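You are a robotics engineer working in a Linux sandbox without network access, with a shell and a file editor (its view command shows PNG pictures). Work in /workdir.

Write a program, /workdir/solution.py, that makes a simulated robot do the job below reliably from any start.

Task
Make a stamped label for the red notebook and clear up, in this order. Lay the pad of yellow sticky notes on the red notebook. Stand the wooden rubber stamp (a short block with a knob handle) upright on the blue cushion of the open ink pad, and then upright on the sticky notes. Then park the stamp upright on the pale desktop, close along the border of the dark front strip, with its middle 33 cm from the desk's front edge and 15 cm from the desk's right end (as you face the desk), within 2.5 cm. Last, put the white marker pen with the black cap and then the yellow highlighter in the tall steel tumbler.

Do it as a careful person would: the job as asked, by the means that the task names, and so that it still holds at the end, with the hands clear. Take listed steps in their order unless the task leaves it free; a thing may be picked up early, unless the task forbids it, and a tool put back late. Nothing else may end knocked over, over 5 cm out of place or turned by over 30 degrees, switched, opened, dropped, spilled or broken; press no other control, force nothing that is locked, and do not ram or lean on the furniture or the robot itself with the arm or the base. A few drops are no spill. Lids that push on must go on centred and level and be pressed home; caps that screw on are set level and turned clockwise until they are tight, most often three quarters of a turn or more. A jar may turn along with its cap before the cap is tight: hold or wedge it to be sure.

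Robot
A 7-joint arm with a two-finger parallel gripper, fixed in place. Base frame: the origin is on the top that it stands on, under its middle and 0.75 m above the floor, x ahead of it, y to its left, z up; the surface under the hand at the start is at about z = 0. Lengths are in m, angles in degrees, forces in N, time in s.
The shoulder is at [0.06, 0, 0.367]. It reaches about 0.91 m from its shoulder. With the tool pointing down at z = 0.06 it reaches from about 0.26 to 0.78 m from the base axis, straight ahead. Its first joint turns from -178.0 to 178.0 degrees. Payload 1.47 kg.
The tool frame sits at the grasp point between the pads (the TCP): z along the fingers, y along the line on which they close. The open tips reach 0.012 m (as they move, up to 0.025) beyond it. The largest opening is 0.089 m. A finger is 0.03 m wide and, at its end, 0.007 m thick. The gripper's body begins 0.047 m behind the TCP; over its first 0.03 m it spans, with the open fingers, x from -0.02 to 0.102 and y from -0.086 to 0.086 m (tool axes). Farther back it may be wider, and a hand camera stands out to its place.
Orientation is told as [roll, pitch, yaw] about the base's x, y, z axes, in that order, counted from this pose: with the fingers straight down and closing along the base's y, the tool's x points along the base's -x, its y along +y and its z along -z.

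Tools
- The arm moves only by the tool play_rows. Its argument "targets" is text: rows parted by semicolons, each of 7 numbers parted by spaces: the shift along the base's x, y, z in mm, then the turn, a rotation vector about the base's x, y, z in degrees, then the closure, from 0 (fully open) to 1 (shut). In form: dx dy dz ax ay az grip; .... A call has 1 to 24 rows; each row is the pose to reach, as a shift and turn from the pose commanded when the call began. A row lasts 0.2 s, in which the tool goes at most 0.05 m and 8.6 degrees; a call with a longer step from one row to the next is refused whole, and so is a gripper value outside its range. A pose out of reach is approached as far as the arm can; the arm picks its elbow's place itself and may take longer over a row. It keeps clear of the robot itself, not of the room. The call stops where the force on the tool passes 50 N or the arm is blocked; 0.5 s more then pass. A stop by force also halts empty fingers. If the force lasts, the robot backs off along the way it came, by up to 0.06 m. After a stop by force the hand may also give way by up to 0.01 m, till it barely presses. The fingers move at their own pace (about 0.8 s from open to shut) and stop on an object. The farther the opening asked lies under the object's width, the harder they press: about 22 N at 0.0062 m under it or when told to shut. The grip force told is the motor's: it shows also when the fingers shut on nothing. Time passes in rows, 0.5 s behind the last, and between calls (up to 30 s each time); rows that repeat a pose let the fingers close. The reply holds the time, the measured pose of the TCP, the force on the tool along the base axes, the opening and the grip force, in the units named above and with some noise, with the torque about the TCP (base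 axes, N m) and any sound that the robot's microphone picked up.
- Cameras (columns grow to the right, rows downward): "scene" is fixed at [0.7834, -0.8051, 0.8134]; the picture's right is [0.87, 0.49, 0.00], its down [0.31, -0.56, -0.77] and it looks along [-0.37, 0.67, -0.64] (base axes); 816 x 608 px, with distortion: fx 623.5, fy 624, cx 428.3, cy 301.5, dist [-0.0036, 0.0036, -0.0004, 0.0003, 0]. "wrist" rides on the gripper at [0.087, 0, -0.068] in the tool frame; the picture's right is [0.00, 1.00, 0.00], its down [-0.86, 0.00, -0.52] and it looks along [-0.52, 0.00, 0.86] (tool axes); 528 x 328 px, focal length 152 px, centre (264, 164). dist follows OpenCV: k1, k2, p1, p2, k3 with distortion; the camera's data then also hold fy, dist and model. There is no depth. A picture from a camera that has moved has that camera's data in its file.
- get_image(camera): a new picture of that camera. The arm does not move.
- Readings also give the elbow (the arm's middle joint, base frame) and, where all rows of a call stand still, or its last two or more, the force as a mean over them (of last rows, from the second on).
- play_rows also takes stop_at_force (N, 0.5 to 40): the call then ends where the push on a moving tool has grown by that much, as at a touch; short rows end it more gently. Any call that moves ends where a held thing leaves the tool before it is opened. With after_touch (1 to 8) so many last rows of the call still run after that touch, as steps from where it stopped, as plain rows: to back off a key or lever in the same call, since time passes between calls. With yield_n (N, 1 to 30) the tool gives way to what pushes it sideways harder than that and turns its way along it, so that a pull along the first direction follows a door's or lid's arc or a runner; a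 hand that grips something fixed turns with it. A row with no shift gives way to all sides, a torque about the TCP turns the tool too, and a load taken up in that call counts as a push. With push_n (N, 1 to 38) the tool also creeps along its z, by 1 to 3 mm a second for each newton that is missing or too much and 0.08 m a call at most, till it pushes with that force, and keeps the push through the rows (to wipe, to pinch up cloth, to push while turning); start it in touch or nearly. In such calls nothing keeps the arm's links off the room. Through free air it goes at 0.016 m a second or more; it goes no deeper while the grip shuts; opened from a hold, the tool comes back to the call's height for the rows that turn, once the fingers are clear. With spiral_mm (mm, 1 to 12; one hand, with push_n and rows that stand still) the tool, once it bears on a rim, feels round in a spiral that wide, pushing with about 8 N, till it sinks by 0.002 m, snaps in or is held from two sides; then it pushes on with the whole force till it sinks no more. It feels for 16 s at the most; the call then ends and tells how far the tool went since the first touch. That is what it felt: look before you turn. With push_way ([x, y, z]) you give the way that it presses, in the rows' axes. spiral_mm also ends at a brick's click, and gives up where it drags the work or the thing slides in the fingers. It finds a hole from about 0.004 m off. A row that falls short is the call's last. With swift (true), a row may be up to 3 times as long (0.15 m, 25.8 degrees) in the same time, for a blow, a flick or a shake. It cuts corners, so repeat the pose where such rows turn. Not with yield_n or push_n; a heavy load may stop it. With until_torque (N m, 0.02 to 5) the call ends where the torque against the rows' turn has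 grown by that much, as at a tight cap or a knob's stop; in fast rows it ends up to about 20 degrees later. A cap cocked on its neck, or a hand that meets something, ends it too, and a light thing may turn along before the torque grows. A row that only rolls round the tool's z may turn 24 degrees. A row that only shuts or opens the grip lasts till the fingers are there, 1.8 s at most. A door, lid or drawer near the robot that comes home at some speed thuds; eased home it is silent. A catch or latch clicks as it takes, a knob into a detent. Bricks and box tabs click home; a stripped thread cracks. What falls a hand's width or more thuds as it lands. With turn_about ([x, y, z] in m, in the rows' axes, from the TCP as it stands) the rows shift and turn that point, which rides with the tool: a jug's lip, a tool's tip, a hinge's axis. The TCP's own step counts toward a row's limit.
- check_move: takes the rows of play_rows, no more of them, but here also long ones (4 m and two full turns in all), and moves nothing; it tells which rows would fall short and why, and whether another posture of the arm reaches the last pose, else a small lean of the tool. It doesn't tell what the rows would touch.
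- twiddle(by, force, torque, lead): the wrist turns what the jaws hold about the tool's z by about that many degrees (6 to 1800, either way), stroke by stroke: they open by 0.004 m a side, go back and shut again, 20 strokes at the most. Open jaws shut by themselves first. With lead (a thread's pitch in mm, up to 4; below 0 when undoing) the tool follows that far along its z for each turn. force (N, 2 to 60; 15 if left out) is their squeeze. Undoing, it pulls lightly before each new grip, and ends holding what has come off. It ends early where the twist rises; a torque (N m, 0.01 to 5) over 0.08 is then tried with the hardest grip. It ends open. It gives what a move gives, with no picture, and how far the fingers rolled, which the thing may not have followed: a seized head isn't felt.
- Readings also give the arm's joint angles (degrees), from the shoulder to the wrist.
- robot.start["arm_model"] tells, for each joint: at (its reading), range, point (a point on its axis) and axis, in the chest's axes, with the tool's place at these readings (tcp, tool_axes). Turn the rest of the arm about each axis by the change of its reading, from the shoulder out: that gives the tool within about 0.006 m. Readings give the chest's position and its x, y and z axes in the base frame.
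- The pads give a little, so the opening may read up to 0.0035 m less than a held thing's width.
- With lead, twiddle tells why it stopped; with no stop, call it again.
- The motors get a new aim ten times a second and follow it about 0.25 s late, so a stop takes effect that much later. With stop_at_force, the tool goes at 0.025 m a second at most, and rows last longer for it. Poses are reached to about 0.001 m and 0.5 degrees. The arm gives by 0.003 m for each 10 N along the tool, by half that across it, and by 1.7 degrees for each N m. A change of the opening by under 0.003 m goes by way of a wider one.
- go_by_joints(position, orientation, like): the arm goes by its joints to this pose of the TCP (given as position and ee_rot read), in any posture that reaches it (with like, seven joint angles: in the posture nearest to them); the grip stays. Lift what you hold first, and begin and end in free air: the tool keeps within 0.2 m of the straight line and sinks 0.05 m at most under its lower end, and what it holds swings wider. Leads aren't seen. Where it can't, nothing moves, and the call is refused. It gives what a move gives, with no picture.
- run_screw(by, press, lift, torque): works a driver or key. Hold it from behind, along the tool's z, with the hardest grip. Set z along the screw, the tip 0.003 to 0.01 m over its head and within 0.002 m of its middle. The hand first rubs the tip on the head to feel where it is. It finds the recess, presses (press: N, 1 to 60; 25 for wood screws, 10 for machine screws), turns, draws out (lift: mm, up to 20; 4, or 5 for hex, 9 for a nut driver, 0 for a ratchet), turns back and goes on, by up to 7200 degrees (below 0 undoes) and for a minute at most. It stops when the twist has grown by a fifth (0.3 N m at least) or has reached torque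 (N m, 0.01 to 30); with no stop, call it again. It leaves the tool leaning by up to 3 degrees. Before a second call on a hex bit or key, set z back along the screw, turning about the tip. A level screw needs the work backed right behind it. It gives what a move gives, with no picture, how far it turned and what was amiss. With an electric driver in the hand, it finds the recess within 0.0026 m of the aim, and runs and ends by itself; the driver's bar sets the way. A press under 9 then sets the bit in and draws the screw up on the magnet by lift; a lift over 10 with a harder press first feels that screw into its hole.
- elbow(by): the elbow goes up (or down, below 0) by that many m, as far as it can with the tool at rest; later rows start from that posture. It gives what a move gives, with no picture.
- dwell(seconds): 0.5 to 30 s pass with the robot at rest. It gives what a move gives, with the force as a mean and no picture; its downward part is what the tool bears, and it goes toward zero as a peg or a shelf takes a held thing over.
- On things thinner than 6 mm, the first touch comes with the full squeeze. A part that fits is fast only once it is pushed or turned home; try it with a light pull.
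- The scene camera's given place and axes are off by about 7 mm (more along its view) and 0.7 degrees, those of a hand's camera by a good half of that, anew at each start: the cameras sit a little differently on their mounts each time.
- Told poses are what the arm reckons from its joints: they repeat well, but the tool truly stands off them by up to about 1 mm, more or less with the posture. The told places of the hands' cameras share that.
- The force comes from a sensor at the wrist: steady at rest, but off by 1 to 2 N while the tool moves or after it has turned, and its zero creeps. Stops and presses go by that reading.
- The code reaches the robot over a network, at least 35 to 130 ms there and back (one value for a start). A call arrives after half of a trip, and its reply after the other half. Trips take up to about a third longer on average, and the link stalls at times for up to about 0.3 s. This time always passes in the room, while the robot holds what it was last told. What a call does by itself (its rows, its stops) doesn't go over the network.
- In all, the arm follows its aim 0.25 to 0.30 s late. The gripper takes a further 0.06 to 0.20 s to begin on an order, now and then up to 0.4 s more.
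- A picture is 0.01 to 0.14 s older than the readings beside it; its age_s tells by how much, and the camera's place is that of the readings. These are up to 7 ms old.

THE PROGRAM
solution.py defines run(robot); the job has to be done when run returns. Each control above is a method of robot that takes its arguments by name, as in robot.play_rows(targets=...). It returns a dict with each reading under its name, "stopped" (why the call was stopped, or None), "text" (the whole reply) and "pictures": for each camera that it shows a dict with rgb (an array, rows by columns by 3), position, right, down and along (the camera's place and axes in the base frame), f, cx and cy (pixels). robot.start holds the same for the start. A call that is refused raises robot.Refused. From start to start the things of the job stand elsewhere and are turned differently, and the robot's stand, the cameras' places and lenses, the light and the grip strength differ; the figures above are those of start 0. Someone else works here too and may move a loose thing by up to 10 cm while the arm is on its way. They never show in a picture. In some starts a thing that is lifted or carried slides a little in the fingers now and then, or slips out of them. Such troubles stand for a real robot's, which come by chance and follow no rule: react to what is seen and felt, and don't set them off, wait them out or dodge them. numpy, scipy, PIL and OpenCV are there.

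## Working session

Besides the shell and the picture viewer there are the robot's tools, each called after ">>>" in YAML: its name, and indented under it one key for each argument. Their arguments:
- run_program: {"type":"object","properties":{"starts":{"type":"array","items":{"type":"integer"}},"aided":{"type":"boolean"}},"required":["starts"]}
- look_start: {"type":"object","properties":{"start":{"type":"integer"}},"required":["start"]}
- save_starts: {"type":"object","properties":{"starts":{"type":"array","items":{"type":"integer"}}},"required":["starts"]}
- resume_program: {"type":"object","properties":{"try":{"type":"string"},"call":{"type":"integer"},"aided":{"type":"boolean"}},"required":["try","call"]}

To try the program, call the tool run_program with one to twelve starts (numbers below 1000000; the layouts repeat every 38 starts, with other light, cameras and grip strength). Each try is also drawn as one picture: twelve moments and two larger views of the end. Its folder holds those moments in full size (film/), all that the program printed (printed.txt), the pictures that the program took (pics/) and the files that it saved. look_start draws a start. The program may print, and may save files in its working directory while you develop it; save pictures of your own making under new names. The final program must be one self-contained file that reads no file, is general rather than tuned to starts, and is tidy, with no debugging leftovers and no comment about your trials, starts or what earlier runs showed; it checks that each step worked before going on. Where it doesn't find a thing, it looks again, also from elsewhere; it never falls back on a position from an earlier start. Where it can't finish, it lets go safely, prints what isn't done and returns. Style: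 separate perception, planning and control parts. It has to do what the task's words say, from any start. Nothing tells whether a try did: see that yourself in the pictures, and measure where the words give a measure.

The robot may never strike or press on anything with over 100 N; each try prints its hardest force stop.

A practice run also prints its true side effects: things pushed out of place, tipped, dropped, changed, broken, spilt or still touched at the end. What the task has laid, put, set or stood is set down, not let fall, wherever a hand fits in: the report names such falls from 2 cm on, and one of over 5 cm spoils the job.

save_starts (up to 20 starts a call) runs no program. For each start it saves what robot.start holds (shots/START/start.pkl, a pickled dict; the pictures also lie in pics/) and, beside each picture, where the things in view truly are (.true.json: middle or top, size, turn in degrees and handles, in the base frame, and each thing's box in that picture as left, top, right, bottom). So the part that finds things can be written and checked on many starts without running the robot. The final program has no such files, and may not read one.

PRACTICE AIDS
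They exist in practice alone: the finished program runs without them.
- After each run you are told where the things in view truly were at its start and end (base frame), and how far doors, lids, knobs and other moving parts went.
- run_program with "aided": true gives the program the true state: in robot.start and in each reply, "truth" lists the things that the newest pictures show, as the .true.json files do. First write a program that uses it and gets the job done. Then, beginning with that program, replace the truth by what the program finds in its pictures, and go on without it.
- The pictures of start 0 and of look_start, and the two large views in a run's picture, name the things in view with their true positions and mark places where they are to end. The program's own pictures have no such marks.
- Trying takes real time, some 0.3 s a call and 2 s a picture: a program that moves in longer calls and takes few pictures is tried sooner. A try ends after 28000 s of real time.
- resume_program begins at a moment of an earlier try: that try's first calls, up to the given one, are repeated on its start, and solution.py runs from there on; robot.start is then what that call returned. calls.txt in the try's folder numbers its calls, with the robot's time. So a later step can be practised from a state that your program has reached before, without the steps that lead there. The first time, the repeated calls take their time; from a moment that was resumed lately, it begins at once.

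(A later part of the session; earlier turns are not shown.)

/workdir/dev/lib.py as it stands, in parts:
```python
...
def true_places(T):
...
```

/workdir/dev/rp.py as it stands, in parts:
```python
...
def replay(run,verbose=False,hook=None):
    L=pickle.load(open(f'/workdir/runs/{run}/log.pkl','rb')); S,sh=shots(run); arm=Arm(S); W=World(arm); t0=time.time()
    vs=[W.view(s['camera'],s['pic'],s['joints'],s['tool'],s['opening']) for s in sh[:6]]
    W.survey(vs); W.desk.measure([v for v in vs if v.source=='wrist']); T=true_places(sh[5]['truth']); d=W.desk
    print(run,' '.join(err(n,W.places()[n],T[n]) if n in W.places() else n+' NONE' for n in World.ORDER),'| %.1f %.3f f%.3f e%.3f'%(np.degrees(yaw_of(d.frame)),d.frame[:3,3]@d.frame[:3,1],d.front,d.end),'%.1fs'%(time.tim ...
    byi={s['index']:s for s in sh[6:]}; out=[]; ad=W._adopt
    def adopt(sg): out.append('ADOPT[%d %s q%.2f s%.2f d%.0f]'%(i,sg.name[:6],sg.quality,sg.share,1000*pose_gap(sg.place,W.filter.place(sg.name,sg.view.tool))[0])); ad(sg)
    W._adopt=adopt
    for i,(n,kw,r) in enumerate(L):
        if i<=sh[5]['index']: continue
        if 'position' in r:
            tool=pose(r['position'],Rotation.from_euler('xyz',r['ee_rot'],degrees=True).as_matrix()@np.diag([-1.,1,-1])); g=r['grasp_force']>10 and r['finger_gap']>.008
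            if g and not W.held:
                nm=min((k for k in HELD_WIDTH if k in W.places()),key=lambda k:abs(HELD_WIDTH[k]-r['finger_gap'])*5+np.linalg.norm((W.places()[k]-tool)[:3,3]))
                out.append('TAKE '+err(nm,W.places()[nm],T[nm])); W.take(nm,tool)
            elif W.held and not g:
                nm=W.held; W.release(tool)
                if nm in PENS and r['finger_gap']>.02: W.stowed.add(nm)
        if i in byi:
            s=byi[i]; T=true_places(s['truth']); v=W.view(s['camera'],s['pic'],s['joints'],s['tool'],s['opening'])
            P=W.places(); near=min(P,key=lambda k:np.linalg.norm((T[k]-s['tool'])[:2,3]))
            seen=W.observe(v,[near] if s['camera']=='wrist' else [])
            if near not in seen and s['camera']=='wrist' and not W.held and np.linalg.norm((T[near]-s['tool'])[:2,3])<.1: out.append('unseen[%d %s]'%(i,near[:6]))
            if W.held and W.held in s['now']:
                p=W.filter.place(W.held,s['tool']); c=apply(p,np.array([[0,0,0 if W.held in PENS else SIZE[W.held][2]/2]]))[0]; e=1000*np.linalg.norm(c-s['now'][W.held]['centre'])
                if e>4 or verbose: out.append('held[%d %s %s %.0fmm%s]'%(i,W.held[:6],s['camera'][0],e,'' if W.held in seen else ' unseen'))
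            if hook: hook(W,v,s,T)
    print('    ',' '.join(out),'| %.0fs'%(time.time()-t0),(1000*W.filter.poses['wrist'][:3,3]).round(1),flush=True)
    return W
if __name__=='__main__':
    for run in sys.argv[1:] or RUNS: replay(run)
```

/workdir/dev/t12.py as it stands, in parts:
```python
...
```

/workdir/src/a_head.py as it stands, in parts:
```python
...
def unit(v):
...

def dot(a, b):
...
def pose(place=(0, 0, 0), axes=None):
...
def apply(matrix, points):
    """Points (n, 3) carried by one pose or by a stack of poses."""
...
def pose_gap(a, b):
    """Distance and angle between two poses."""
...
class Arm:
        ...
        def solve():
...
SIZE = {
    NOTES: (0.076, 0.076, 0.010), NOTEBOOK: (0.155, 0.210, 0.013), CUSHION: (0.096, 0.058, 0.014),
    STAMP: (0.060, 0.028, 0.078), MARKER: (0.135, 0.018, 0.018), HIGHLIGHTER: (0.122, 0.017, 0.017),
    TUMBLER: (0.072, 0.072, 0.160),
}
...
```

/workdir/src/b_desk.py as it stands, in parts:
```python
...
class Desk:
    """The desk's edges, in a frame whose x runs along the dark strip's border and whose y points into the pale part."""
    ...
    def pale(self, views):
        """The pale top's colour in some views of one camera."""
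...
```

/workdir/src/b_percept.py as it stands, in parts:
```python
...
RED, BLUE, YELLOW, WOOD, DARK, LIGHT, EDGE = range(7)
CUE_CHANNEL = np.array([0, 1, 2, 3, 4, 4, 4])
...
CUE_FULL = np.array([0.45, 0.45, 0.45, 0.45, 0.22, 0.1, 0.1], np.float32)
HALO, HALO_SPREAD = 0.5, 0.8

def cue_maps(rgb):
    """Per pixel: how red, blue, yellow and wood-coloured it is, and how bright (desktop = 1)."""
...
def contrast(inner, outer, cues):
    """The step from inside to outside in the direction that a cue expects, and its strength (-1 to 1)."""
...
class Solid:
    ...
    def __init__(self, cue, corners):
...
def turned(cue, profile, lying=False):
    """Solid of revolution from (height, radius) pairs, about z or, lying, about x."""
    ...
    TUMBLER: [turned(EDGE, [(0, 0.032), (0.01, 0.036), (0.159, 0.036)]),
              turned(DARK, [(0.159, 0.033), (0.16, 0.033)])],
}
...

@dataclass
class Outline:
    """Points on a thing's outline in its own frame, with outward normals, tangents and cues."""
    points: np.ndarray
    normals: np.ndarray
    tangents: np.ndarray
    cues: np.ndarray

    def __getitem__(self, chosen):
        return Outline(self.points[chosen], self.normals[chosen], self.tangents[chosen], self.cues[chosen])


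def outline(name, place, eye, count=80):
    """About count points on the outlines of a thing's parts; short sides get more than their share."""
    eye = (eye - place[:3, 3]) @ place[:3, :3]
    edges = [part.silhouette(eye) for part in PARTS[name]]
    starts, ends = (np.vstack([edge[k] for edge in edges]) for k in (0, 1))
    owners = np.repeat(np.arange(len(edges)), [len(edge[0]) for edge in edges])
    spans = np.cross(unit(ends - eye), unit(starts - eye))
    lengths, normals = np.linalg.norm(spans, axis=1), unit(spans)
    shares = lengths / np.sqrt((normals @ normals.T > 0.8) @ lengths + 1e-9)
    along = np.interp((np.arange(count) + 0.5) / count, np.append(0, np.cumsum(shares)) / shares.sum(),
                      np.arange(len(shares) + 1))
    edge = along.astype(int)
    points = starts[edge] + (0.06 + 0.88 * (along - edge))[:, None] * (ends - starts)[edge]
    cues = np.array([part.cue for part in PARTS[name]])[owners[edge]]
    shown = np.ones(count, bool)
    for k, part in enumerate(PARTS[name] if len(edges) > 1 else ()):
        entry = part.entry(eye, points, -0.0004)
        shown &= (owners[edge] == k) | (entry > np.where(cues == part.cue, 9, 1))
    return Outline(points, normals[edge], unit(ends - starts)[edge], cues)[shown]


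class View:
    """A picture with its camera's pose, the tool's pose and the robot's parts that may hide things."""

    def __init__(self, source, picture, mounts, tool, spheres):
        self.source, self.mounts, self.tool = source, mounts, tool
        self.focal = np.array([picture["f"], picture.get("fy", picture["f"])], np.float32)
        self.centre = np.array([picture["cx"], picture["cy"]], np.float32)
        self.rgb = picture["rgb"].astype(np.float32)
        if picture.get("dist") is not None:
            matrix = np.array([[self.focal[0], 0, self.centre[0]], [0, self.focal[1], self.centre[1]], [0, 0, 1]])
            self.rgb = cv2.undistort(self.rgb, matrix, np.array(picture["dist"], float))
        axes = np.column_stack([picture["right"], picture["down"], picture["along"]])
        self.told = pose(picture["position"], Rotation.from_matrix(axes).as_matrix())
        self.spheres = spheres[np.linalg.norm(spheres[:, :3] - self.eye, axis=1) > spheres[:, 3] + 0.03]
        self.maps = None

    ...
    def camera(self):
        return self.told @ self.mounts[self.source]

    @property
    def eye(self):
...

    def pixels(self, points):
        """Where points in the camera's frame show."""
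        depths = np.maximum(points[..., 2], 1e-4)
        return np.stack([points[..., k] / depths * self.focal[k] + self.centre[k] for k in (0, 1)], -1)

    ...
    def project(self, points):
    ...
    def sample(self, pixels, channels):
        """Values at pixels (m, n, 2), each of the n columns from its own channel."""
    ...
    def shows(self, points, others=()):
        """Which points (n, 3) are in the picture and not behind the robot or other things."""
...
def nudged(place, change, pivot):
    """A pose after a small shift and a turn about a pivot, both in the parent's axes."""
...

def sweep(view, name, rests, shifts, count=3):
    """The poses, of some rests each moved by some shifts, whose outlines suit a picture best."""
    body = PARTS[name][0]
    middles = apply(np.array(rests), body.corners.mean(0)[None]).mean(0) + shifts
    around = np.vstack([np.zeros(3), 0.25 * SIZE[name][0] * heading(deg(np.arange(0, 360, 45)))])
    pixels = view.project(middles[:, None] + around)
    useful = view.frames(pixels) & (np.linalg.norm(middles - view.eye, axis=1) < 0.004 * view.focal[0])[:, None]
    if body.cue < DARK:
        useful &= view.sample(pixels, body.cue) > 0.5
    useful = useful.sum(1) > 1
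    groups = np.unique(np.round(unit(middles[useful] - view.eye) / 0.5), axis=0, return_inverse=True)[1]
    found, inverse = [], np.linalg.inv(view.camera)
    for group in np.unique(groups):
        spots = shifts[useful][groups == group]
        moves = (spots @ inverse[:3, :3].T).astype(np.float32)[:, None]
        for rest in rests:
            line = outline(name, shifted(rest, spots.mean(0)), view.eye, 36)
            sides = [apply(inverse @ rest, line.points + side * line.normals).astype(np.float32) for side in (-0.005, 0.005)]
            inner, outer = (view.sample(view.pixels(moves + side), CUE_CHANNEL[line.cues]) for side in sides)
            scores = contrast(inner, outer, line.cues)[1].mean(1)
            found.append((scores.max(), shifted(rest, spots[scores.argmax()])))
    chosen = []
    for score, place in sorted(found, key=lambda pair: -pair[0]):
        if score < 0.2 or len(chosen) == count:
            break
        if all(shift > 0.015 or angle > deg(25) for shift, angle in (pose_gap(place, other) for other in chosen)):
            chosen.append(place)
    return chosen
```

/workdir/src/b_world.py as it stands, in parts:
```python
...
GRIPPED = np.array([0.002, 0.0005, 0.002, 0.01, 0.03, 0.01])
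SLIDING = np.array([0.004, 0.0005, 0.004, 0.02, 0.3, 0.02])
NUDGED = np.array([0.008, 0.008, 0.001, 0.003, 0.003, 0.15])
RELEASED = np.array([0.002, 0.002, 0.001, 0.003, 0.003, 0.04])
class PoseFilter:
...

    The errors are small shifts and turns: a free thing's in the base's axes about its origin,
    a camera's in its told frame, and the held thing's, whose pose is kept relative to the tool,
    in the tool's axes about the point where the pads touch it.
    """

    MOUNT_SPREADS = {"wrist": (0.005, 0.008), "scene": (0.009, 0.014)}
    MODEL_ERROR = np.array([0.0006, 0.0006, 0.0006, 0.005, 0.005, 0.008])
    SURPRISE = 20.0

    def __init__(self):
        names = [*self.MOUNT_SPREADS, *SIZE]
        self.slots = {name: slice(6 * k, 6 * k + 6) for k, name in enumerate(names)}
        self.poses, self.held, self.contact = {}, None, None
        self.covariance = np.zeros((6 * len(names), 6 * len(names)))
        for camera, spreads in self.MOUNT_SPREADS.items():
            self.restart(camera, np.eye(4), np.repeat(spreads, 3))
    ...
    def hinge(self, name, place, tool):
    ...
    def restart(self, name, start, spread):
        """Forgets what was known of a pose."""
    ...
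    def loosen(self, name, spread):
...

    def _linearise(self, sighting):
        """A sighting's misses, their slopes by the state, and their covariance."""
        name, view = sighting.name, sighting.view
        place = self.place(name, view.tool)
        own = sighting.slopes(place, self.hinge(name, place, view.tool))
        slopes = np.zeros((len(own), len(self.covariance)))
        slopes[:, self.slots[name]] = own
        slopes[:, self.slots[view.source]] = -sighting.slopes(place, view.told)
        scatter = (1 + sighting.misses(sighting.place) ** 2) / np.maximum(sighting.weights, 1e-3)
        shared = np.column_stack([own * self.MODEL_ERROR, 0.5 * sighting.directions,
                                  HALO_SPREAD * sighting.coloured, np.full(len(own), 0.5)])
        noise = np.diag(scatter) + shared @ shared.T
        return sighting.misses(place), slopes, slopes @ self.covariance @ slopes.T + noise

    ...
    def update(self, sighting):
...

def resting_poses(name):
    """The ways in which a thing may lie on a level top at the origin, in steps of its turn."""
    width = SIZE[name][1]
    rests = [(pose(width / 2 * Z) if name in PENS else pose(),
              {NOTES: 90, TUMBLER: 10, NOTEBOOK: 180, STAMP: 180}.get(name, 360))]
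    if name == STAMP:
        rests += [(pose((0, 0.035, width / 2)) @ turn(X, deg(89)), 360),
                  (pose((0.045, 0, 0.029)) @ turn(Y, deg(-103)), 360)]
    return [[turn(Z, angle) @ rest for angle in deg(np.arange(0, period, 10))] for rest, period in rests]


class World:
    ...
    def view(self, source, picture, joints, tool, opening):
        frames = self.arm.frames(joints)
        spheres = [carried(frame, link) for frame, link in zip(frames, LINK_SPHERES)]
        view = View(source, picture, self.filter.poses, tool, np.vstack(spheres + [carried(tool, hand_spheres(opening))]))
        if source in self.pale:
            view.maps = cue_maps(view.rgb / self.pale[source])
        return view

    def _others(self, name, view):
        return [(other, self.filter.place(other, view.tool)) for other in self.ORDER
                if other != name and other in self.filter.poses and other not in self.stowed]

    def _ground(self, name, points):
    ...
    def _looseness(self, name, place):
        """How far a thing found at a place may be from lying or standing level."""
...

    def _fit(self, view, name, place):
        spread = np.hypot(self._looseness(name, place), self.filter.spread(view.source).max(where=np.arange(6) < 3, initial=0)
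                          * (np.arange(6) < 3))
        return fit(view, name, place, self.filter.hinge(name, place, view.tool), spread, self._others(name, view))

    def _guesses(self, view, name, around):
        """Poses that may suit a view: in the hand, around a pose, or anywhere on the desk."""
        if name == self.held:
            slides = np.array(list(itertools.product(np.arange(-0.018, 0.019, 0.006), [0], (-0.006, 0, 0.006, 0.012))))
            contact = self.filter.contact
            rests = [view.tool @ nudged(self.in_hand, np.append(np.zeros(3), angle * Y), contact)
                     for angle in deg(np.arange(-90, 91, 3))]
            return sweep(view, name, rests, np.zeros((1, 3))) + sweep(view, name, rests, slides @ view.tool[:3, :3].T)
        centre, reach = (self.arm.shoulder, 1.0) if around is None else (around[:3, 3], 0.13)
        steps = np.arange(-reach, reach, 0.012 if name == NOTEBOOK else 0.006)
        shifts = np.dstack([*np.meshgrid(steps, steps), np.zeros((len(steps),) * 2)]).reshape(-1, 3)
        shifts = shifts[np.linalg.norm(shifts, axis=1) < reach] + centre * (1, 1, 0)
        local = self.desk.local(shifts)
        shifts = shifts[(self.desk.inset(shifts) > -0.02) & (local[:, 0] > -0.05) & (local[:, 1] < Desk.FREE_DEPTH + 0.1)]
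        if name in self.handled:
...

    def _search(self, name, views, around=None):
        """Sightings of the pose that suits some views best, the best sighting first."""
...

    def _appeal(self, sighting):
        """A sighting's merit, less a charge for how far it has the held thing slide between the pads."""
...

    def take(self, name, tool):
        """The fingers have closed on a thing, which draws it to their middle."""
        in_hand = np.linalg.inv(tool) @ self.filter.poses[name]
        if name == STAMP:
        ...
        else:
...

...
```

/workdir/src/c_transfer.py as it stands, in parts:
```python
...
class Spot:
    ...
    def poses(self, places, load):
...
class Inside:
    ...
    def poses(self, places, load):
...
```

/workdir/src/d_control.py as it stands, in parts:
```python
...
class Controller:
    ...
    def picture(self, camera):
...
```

View /workdir/dev/v.jpg

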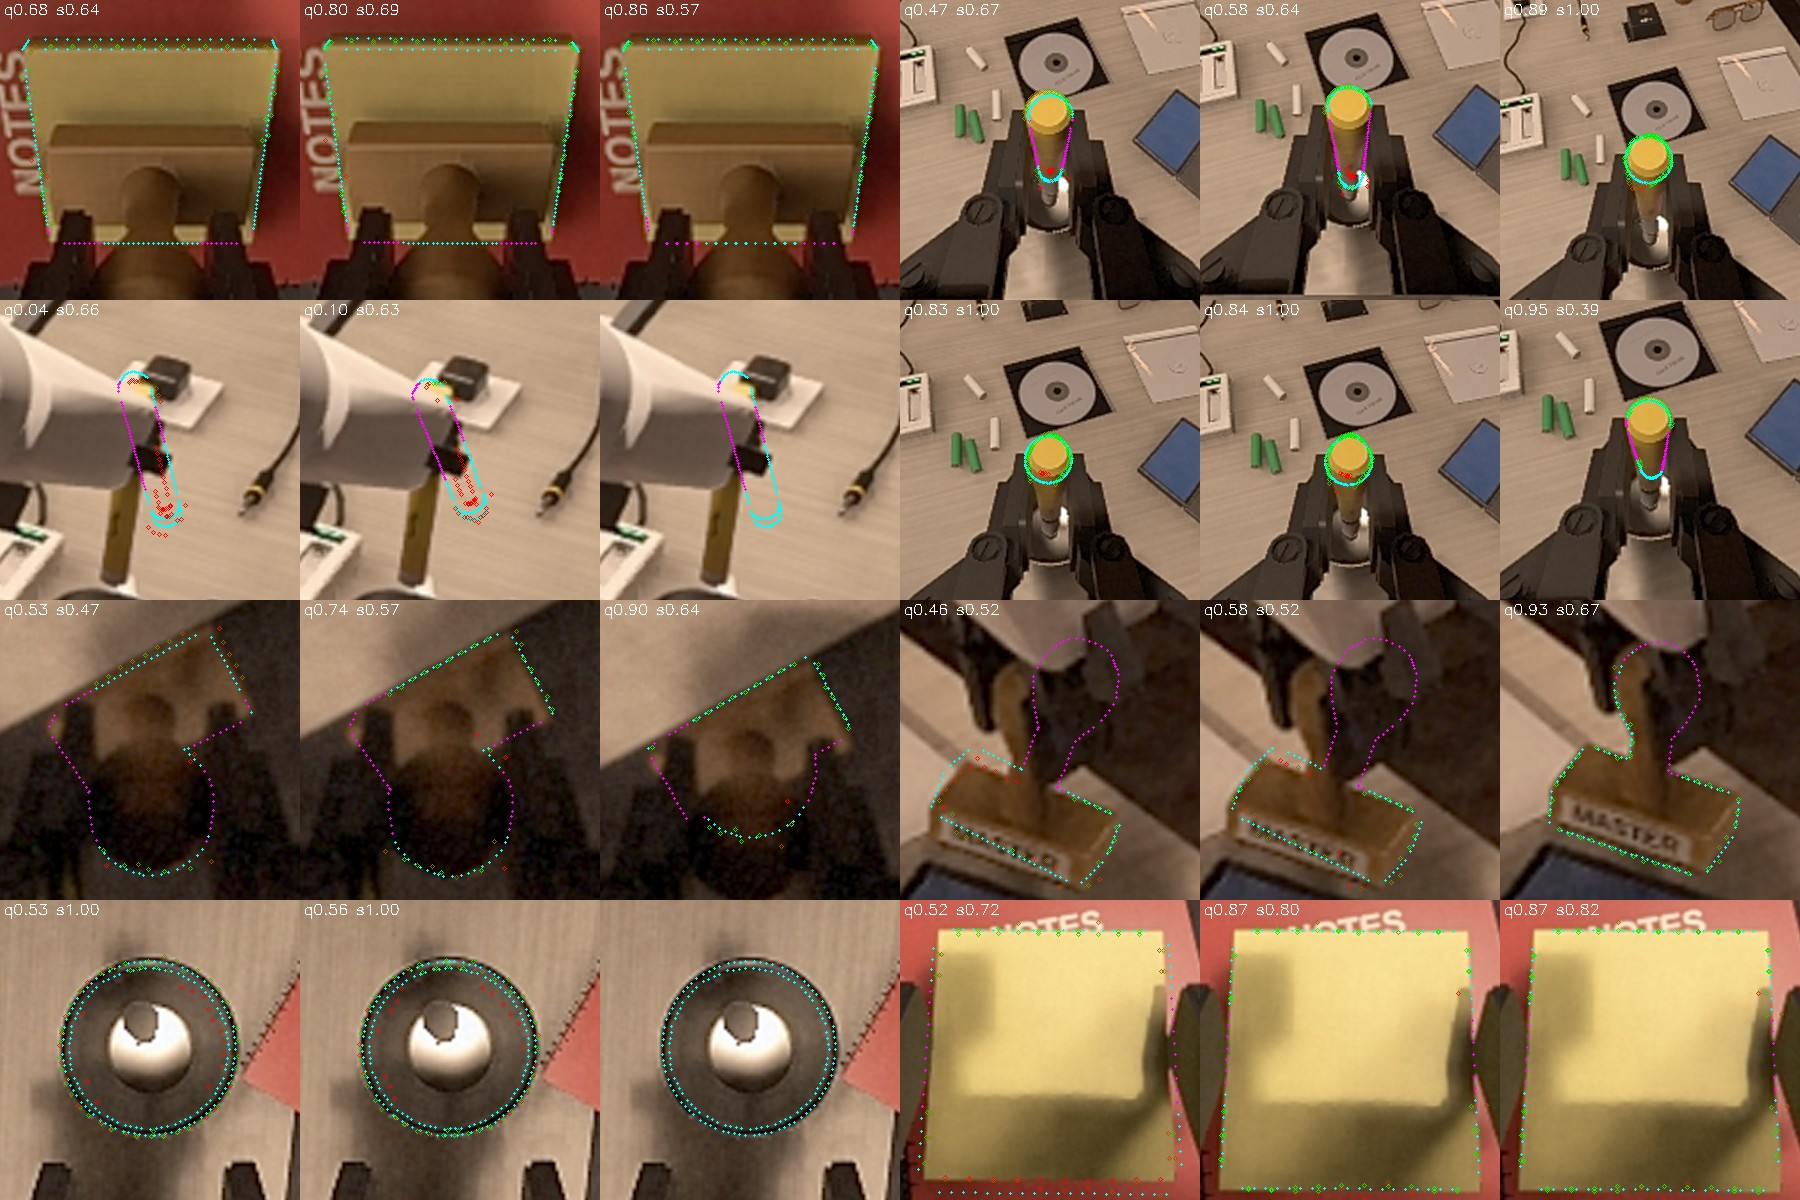

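```bash
cd /workdir && python - <<'E'
p='src/b_percept.py'; s=open(p).read()
a=s.index('@dataclass\nclass Sighting:'); b=s.index('def sweep(')
s=s[:a]+'''@dataclass
class Sighting:
    """A thing's outline matched to the edges in one picture.

    The edges may be biased in three ways: colours bleed outwards, and the picture is shifted in u and v.
    """
    view: View
    points: np.ndarray
    directions: np.ndarray
    bias_slopes: np.ndarray
    edges: np.ndarray
    weights: np.ndarray
    share: float
    pixel_size: float

    @property
    def quality(self):
        return self.weights.mean()

    @property
    def worth(self):
        """1 for a whole thing seen from close by, less for part of it or from afar."""
        return self.share / max(1.0, 500 * self.pixel_size)

    def misses(self, place, bias=USUAL_BIAS):
        """How far the edges lie outside the outline of a pose, in pixels."""
        return self.edges - self.bias_slopes @ bias - dot(self.view.project(apply(place, self.points)), self.directions)

    def slopes(self, place, hinge):
        """Change of the outline's pixels per shift along a frame's axes and per turn about them."""
        points, camera = apply(place, self.points), self.view.camera
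        local = (points - camera[:3, 3]) @ camera[:3, :3]
        across = self.directions * self.view.focal / local[:, 2:]
        pull = np.column_stack([across, -dot(across, local[:, :2]) / local[:, 2]]) @ camera[:3, :3].T
        return np.hstack([pull @ hinge[:3, :3], np.cross(points - hinge[:3, 3], pull) @ hinge[:3, :3]])


@dataclass
class Match:
    """A thing's pose with the sightings that bear on it."""
    name: str
    place: np.ndarray
    sightings: list

    @property
    def worth(self):
        return sum(sighting.worth for sighting in self.sightings)

    @property
    def quality(self):
        return sum(sighting.worth * sighting.quality for sighting in self.sightings) / max(self.worth, 1e-9)

    @property
    def merit(self):
        """Above 0 if the pictures speak for the pose."""
        return (self.quality - 0.4) * self.worth


def match_edges(view, name, place, bias, reach, others):
    """Looks for an edge within reach (m) of each visible point of a thing's outline."""
    whole = outline(name, place, view.eye)
    line = whole[view.shows(apply(place, whole.points), others)]
    if len(line.points) < 12:
        return None
    pixels, ahead, beside = (view.project(apply(place, line.points + step))
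                             for step in (0, 1e-4 * line.tangents, reach * line.normals))
    tangents = unit(ahead - pixels)
    directions = np.column_stack([tangents[:, 1], -tangents[:, 0]])
    bias_slopes = np.column_stack([line.cues < DARK, directions])
    widths = np.maximum(np.abs(dot(beside - pixels, directions)), 1.5)
    pixels = pixels + (bias_slopes @ bias)[:, None] * directions
    span = np.ceil(min(1.5 * widths.max(), 25)) + 2
    offsets = np.arange(-span, span + 0.1, 0.5)
    profile = np.mean([view.sample(pixels + offsets[:, None, None] * directions + side * tangents, CUE_CHANNEL[line.cues])
                       for side in (-1, 0, 1)], 0)
    steps, strengths = contrast(profile[:-6], profile[6:], line.cues)
    peaks = (steps[1:-1] >= steps[:-2]) & (steps[1:-1] >= steps[2:])
    offsets = offsets[4:-4]
    merits = peaks * np.clip(strengths[1:-1], 0, 1) * np.exp(-0.5 * (offsets[:, None] / widths) ** 2)
    best, each = (merits * (1 + 0.2 * steps[1:-1] / (np.abs(steps).max(0) + 1e-6))).argmax(0), np.arange(len(pixels))
    before, peak, after = (steps[best + k, each] for k in range(3))
    found = offsets[best] + 0.25 * np.clip((after - before) / (2 * peak - before - after + 1e-6), -1, 1)
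    return Sighting(view, line.points, directions, bias_slopes, dot(pixels, directions) + found, merits[best, each],
                    len(pixels) / len(whole.points), np.linalg.norm(place[:3, 3] - view.eye) / view.focal[0])


def fit(views, name, start, hinge, spread, others):
    """Draws a thing's pose to the edges near its outline; it may shift and turn in a hinge frame by a spread."""
    bias_spreads = [np.append(HALO_SPREAD, [view.blur(start)] * 2) for view in views]
    stiffness = np.concatenate([spread, *bias_spreads]) ** -2.0
    change, place = np.zeros(len(stiffness)), start
    biases = change[6:].reshape(-1, 3)
    for reach, rounds in ((0.006, 3), (0.004, 2), (0.003, 2), (0.002, 0)):
        sightings = {k: match_edges(view, name, place, USUAL_BIAS + biases[k], reach, others) for k, view in enumerate(views)}
        sightings = {k: sighting for k, sighting in sightings.items() if sighting}
        if not sightings:
            break
        for _ in range(rounds):
            normal, pull = np.diag(stiffness), -stiffness * change
            for k, sighting in sightings.items():
                misses = sighting.misses(place, USUAL_BIAS + biases[k])
                slopes = np.hstack([sighting.slopes(place, hinge), np.kron(np.eye(len(views))[k], sighting.bias_slopes)])
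                weights = 0.4 * sighting.weights / (max(1.0, 0.7 * reach / sighting.pixel_size) ** 2 + misses ** 2)
                normal, pull = normal + slopes.T * weights @ slopes, pull + slopes.T @ (weights * misses)
            change += np.linalg.solve(normal, pull)
            place = nudged(start, (change[:6].reshape(2, 3) @ hinge[:3, :3].T).ravel(), hinge[:3, 3])
    return Match(name, place, list(sightings.values()))


'''+s[b:]
s=s.replace("HALO, HALO_SPREAD = 0.5, 0.8","USUAL_BIAS, HALO_SPREAD = np.array([0.5, 0, 0]), 0.8")
s=s.replace("np.where(cues == part.cue, 9, 1)","np.where((cues == part.cue) & (cues < DARK), 9, 1)")
s=s.replace("turned(DARK, [(0.159, 0.033), (0.16, 0.033)])","turned(EDGE, [(0.159, 0.0355), (0.16, 0.0355)])")
s=s.replace("self.source, self.mounts, self.tool = source, mounts, tool","self.source, self.poses, self.tool = source, poses, tool").replace("def __init__(self, source, picture, mounts, tool, spheres)","def __init__(self, source, picture, poses, tool, spheres)")
s=s.replace("return self.told @ self.mounts[self.source]\n","return self.told @ self.poses.poses[self.source]\n")
s=s.replace('''    def pixels(self, points):''','''    def blur(self, place):
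        """By how many pixels a place may show off, as the camera's pose isn't known exactly."""
        doubt = self.poses.spread(self.source)
        return np.hypot(0.7, 0.5 * self.focal[0] * (doubt[0] / np.linalg.norm(place[:3, 3] - self.eye) + doubt[3]))

    def pixels(self, points):''')
s=s.replace("self.poses, self.tool = source, poses","self.filter, self.tool = source, pose_filter").replace("picture, poses, tool","picture, pose_filter, tool").replace("self.poses.poses[","self.filter.poses[").replace("self.poses.spread","self.filter.spread")
open(p,'w').write(s)

p='src/b_world.py'; s=open(p).read()
a=s.index('    def _linearise('); b=s.index('def resting_poses(')
s=s[:a]+'''    def update(self, match, sighting):
        """Takes in one of a match's sightings, unless it is too far from what is known; tells which."""
        name, view = match.name, sighting.view
        place = self.place(name, view.tool)
        own = sighting.slopes(place, self.hinge(name, place, view.tool))
        slopes = np.zeros((len(own), len(self.covariance)))
        slopes[:, self.slots[name]] = own
        slopes[:, self.slots[view.source]] = -sighting.slopes(place, view.told)
        misses, free = sighting.misses(place), np.hstack([own, sighting.bias_slopes])
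        roots = np.sqrt(sighting.weights + 1e-3)
        regular = free @ np.linalg.lstsq(free * roots[:, None], misses * roots, rcond=1e-5)[0]
        shared = np.column_stack([own * self.MODEL_ERROR, sighting.bias_slopes * (HALO_SPREAD, 0.5, 0.5),
                                  np.full(len(own), 0.5)])
        covariance = (slopes @ self.covariance @ slopes.T + shared @ shared.T
                      + np.diag((1 + (misses - regular) ** 2) / roots ** 2))
        if regular @ np.linalg.solve(covariance, regular) > self.SURPRISE:
            return False
        gain = np.linalg.solve(covariance, slopes @ self.covariance).T
        change = gain @ misses
        self.covariance -= gain @ covariance @ gain.T
        for name, matrix in self.poses.items():
            pivot = self.hinge(name, matrix, np.eye(4))[:3, 3] if name in SIZE else np.zeros(3)
            self.poses[name] = nudged(matrix, change[self.slots[name]], pivot)
        return True


'''+s[b:]
s=s.replace("SURPRISE = 20.0","SURPRISE = 30.0")
s=s.replace("View(source, picture, self.filter.poses, tool,","View(source, picture, self.filter, tool,")
s=s.replace('''    def _others(self, name, view):
        return [(other, self.filter.place(other, view.tool)) for other in self.ORDER
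                if other != name and other in self.filter.poses and other not in self.stowed]
''','''    def _known(self):
        return [name for name in self.ORDER if name in self.filter.poses and name not in self.stowed]
''')
a=s.index('    def _fit('); b=s.index('    def _guesses(')
s=s[:a]+'''    def _fit(self, views, name, place):
        tool, height_doubt = views[0].tool, max(self.filter.spread(view.source)[2] for view in views)
        spread = np.hypot(self._looseness(name, place), height_doubt * (np.arange(6) == 2))
        others = [(other, self.filter.place(other, tool)) for other in self._known() if other != name]
        return fit(views, name, place, self.filter.hinge(name, place, tool), spread, others)

'''+s[b:]
a=s.index('    def _search('); b=s.index('    def take(')
s=s[:a]+'''    def _appeal(self, match):
        """A match's merit, less a charge for how far it has the held thing slide between the pads."""
        if match.name != self.held or not match.sightings:
            return match.merit
        motion = np.linalg.inv(match.sightings[0].view.tool) @ match.place @ np.linalg.inv(self.in_hand)
        return match.merit - 6 * np.linalg.norm(apply(motion, self.filter.contact[None]) - self.filter.contact)

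    def _search(self, views, name, around=None):
        """The match that suits some views best."""
        matches = [self._fit([view], name, place) for view in views for place in self._guesses(view, name, around)]
        if len(views) > 1:
            matches = [self._fit(views, name, match.place) for match in sorted(matches, key=self._appeal)[-5:]]
        return max(matches, key=self._appeal, default=Match(name, around, []))

    def _confirm(self, match):
        """Takes in those of a match's sightings that are clear and suit what is known; tells if the best one did."""
        clear = [sighting for sighting in match.sightings if sighting.quality > self.LEAST_QUALITY]
        taken = [self.filter.update(match, sighting) for sighting in sorted(clear, key=lambda s: -s.worth)]
        return bool(taken) and taken[0]

    def _adopt(self, match):
        """Starts a thing's pose anew from a match."""
        name, place = match.name, match.place
        start = np.linalg.inv(match.sightings[0].view.tool) @ place if name == self.held else place
        self.filter.restart(name, start, self._looseness(name, place))
        self._confirm(match)

    def _follow(self, views, name, sought):
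        """Updates a thing's pose, looking round it if it isn't just where it was; tells whether it was seen."""
        place = self.filter.place(name, views[0].tool)
        match = self._fit(views, name, place)
        if sought or (match.quality < self.LEAST_QUALITY and match.worth > 0.5):
            rival = self._search(views, name, place)
            lead = 0.04 if sought and name != self.held else 0.15
            if (rival.quality > max(self.SURE_QUALITY, match.quality + lead)
                    and rival.worth > 0.75 * match.worth and self._appeal(rival) > (0.1 if sought else 0.15)):
                if not self._confirm(rival):
                    self._adopt(rival)
                return True
        if self._confirm(match):
            return True
        if sought and match.quality > self.SURE_QUALITY and match.worth > 0.4:
            self.filter.loosen(name, SLIDING if name == self.held else NUDGED)
            return self._confirm(match)
        return False

    def survey(self, views):
        """Finds the desk, and the things that aren't known yet, in views of the whole scene."""
        self.desk = self.desk or Desk(views)
        for source in self.filter.MOUNT_SPREADS:
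            self.pale[source] = self.desk.pale([view for view in views if view.source == source])
        for view in views:
            view.maps = cue_maps(view.rgb / self.pale[view.source])
        for name in self.ORDER:
            if name not in self.filter.poses:
                self.locate(views, name)

    def locate(self, views, name):
        """Looks for a thing all over the desk; tells whether it was found."""
        match = self._search(views, name)
        if match.merit > 0.15:
            self._adopt(match)
        return match.merit > 0.15

    def observe(self, views, sought=()):
        """Takes in views made at one pose of the arm; returns the names of the things seen in them."""
        for name in self._known():
            self.filter.loosen(name, 0.15 * (GRIPPED if name == self.held else RELEASED))
        return {name for name in self._known() if self._follow(views, name, name in sought or name == self.held)}

'''+s[b:]
open(p,'w').write(s)

p='dev/t9.py'; s=open(p).read()
s=s[:s.index("if __name__")].replace("sg.place","place")
open(p,'w').write(s)
p='dev/rp.py'; s=open(p).read()
s=s.replace("'ADOPT[%d %s q%.2f s%.2f d%.0f]'%(i,sg.name[:6],sg.quality,sg.share,1000*pose_gap(sg.place,W.filter.place(sg.name,sg.view.tool))[0])","'ADOPT[%d %s q%.2f s%.2f d%.0f]'%(i,sg.name[:6],sg.quality,sg.worth,1000*pose_gap(sg.place,W.filter.place(sg.name,sg.sightings[0].view.tool))[0])")
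s=s.replace("""        if i in byi:
            s=byi[i]; T=true_places(s['truth']); v=W.view(s['camera'],s['pic'],s['joints'],s['tool'],s['opening'])""","""        if i in byi and i-1 not in byi:
            ss=[byi[k] for k in (i,i+1) if k in byi]; s=ss[0]; T=true_places(s['truth']); v=[W.view(s['camera'],s['pic'],s['joints'],s['tool'],s['opening']) for s in ss]""")
open(p,'w').write(s)
E
cd dev; (python rp.py 009_start0 010_start1 010_start2 010_start3 010_start6 011_start10 > o1.txt 2>&1 &); python rp.py 011_start12 011_start13 011_start19 011_start34 011_start4 011_start5 011_start7 > o2.txt 2>&1; sleep 10; cat o1.txt o2.txt
```

```text
009_start0 boo( -1   2   0°) sti(  0  -0   0°) ink( -0   1   0°) hig( -1  -2   0°) rub( -0  -0  -1°) ste( -0  -1  -0°) mar(  0  -2  -0°) | 0.0 -0.075 f-0.322 e0.900 18.7s
     TAKE sti( -0  -0  -0°) TAKE rub( -1   1  -1°) TAKE rub(  0   0  -0°) ADOPT[52 sticky q0.86 s0.65 d2] TAKE rub( -1   1   1°) TAKE mar( -0   0  -0°) held[88 marker w 4mm unseen] TAKE hig( -1   2   1°) ADOPT[111 steel  q0.78 s0.66 d98] ADOPT[114 steel  q0.86 s1.59 d100] | 35s [ 1.2 -0.7 -3.7]
010_start1 boo(  3   1   1°) sti( -1   1   0°) ink( -1  -0  -0°) hig( -1  -1  -0°) rub( -2   0  -0°) ste( -1  -1  -0°) mar( -2   1  -0°) | 0.2 -0.079 f-0.322 e0.954 18.4s
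     TAKE sti( -1  -0   0°) held[15 sticky w 7mm] held[17 sticky w 7mm] TAKE rub( -1  -0  -1°) held[35 rubber w 5mm] TAKE rub(  2  -2  -2°) held[50 rubber w 5mm] held[52 rubber w 5mm] TAKE rub(  2  -1  -0°) held[67 rubber w 7mm] held[69 rubber w 5mm] TAKE mar( -1  -0   0°) held[89 marker w 5mm] held[92 marker w 5mm] TAKE hig(  0   1   0°) held[110 highli w 5mm] held[117 highli w 5mm] held[120 highli w 4mm] | 33s [-0.2 -1.   2.4]
010_start2 boo(  1  -3  -0°) sti( -2  -1  -1°) ink( -0  -0  -0°) hig( -1   2   0°) rub( -3   1   1°) ste( -1  -0  -0°) mar( -1  -1  -0°) | 0.0 -0.076 f-0.318 e0.949 21.4s
     ADOPT[9 sticky q0.97 s1.00 d87] TAKE sti( -1   0  -0°) ADOPT[17 sticky q0.92 s0.95 d12] TAKE sti( -1  -0  -0°) TAKE sti( -1  -0  -1°) TAKE rub( -1   2   1°) TAKE rub( -0   0  -1°) TAKE rub( -1  -0  -1°) TAKE mar( -2  -2   0°) TAKE hig( -0   2   1°) | 40s [-1.5 -1.5 -7. ]
010_start3 boo( -3  -5   0°) sti( -2  -2  -0°) ink( -1  -1  -0°) hig( -2   1   0°) rub( -2  -0  -2°) ste( -1  -0  -0°) mar( -1  -1  -1°) | -0.2 -0.072 f-0.322 e0.948 19.5s
     TAKE sti( -2  -1  -0°) TAKE rub( -1   0  -1°) TAKE rub( -1   0   0°) TAKE rub( -0  -0   0°) TAKE mar( -1  -1  -0°) TAKE hig( -1   1   0°) | 39s [1.8 1.3 0.1]
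010_start6 boo( -4   0  -0°) sti( -4  -1  -1°) ink( -1  -1  -0°) hig( -3   1  -0°) rub( -1  -3  -1°) ste( -2   1  -0°) mar( -4   1  -1°) | 0.0 -0.075 f-0.326 e0.954 17.8s
     TAKE sti( -3  -0  -0°) held[15 sticky w 10mm] held[18 sticky w 13mm] held[21 sticky w 11mm] TAKE rub(  1  -3  -0°) held[38 rubber w 6mm] held[40 rubber w 6mm] TAKE rub( -1  -2   1°) held[55 rubber w 6mm] held[57 rubber w 7mm] | 25s [ 0.6  1.6 -0.5]
011_start10 boo(  1  -4  -1°) sti( -3  -6  -1°) ink(  1  -2  -0°) hig( -1   0  -1°) rub( -3  -2  -1°) ste(  0  -0  -0°) mar(  0  -0  -1°) | -0.2 -0.074 f-0.322 e0.950 16.2s
     TAKE sti( -2  -2  -1°) TAKE rub( -2  -0   0°) TAKE rub( -0  -1   0°) TAKE rub(  0   0   1°) TAKE mar(  0  -1  -0°) held[93 marker w 5mm] unseen[112 highli] ADOPT[115 highli q0.85 s1.00 d52] TAKE hig(  0  -0   0°) held[121 highli w 9mm] | 32s [ 1.6  1.4 -1.8]
011_start12 boo( -2  -3   0°) sti(  1  -0   0°) ink(  1   0   0°) hig( -1  -2   1°) rub(  1  -1  -1°) ste( -1  -0  -0°) mar( -1   1  -0°) | 0.2 -0.079 f-0.322 e0.904 17.4s
     ADOPT[12 sticky q0.98 s0.97 d75] TAKE sti( -1  -0   0°) TAKE rub(  1  -1   1°) TAKE rub(  2   2  -0°) held[56 rubber w 6mm] ADOPT[58 rubber q0.77 s1.38 d10] TAKE rub( -0  -2   1°) TAKE mar( -0   0  -0°) TAKE hig( -0  -1   0°) held[116 highli w 5mm] held[123 highli w 5mm] | 30s [ 3.2 -2.4 -8.2]
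011_start13 boo(  2  -5   1°) sti( -0  -1   1°) ink( -0   1   1°) hig( -2  -1  -0°) rub( -1  -1  -1°) ste( -1  -0  -0°) mar( -2  -1  -0°) | 0.0 -0.077 f-0.322 e0.950 17.3s
     TAKE sti(  0  -1   0°) held[15 sticky w 6mm] held[18 sticky w 5mm] TAKE rub( -0  -1   0°) TAKE rub(  0  -0  -1°) TAKE rub( -1  -1  -1°) TAKE mar( -1  -2   0°) TAKE hig( -0  -2  -0°) ADOPT[114 highli q0.89 s1.00 d135] TAKE hig( -2  -2  -0°) ADOPT[127 highli q0.83 s0.89 d10] ADOPT[139 highli q0.84 s1.00 d6] TAKE hig( -2  -3  -0°) held[145 highli w 4mm] | 34s [-2.8 -3.6 -3.8]
011_start19 boo( -1   0  -0°) sti( -0  -5   1°) ink( -3   1  -0°) hig( -2   1  -0°) rub( -2   1   0°) ste( -2   2  -0°) mar( -0   0   0°) | -0.2 -0.071 f-0.198 e1.054 14.9s
     TAKE sti( -3  -2   0°) held[16 sticky w 6mm] held[18 sticky w 8mm] held[21 sticky w 8mm] TAKE rub(  0   0   0°) held[37 rubber w 4mm] TAKE rub(  1  -0   0°) held[54 rubber w 6mm] held[56 rubber w 5mm] | 22s [ 4.7  1.6 -0.8]
011_start34 boo( -4  -2   0°) sti( -3   1  -0°) ink( -2  -0  -1°) hig(  2   1   0°) rub( -1   0  -0°) ste(  2   0  -0°) mar(  1   0  -1°) | -45.2 -0.073 f-0.330 e1.004 17.1s
     TAKE sti( -3   1  -0°) held[16 sticky w 8mm] held[19 sticky w 9mm] TAKE rub( -1   0  -1°) held[35 rubber w 6mm] held[37 rubber w 8mm] TAKE rub( -1   0  -0°) held[52 rubber w 7mm] held[54 rubber w 8mm] | 25s [-0.2  1.   3.3]
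011_start4 boo( -2  -0   0°) sti( -1   1  -0°) ink( -1   1   0°) hig( -2   1  -0°) rub( -4  -2   1°) ste( -1  -0  -0°) mar(  0   1  -0°) | -0.2 -0.068 f-0.326 e1.004 19.1s
     TAKE sti( -1   1  -0°) held[15 sticky w 10mm] held[17 sticky w 10mm] unseen[30 rubber] TAKE rub(  0   6   0°) held[33 rubber w 10mm] held[35 rubber w 8mm] TAKE rub( -4   3   1°) held[50 rubber w 9mm] held[52 rubber w 9mm] held[55 rubber w 9mm] | 28s [-0.4  1.3  3.8]
011_start5 boo( -3  -0   0°) sti( -1   2  -0°) ink( -2   1   0°) hig(  1  -2   0°) rub( -1   1  -0°) ste( -2   1   0°) mar( -0  -1   0°) | 0.2 -0.078 f-0.322 e1.002 16.3s
     TAKE sti( -1   0  -0°) held[15 sticky w 5mm] held[19 sticky w 5mm] unseen[33 rubber] TAKE rub( -1   0   0°) TAKE rub( -0   0   0°) | 23s [ 0.5  0.8 -0.6]
011_start7 boo( -0  -2  -0°) sti( -2  -1  -1°) ink(  2  -1   0°) hig( -2   1  -0°) rub( -3  -4  -1°) ste(  2   0   0°) mar(  1   2  -1°) | -0.2 -0.075 f-0.318 e0.900 16.5s
     TAKE sti( -2  -1  -1°) TAKE rub( -2  -2   0°) TAKE rub( -2  -1   1°) held[52 rubber w 4mm] TAKE rub( -2   0   0°) TAKE mar( -1   1  -1°) TAKE hig( -3  -0  -0°) held[113 highli w 4mm] | 33s [-1.1  0.  -4.7]
```

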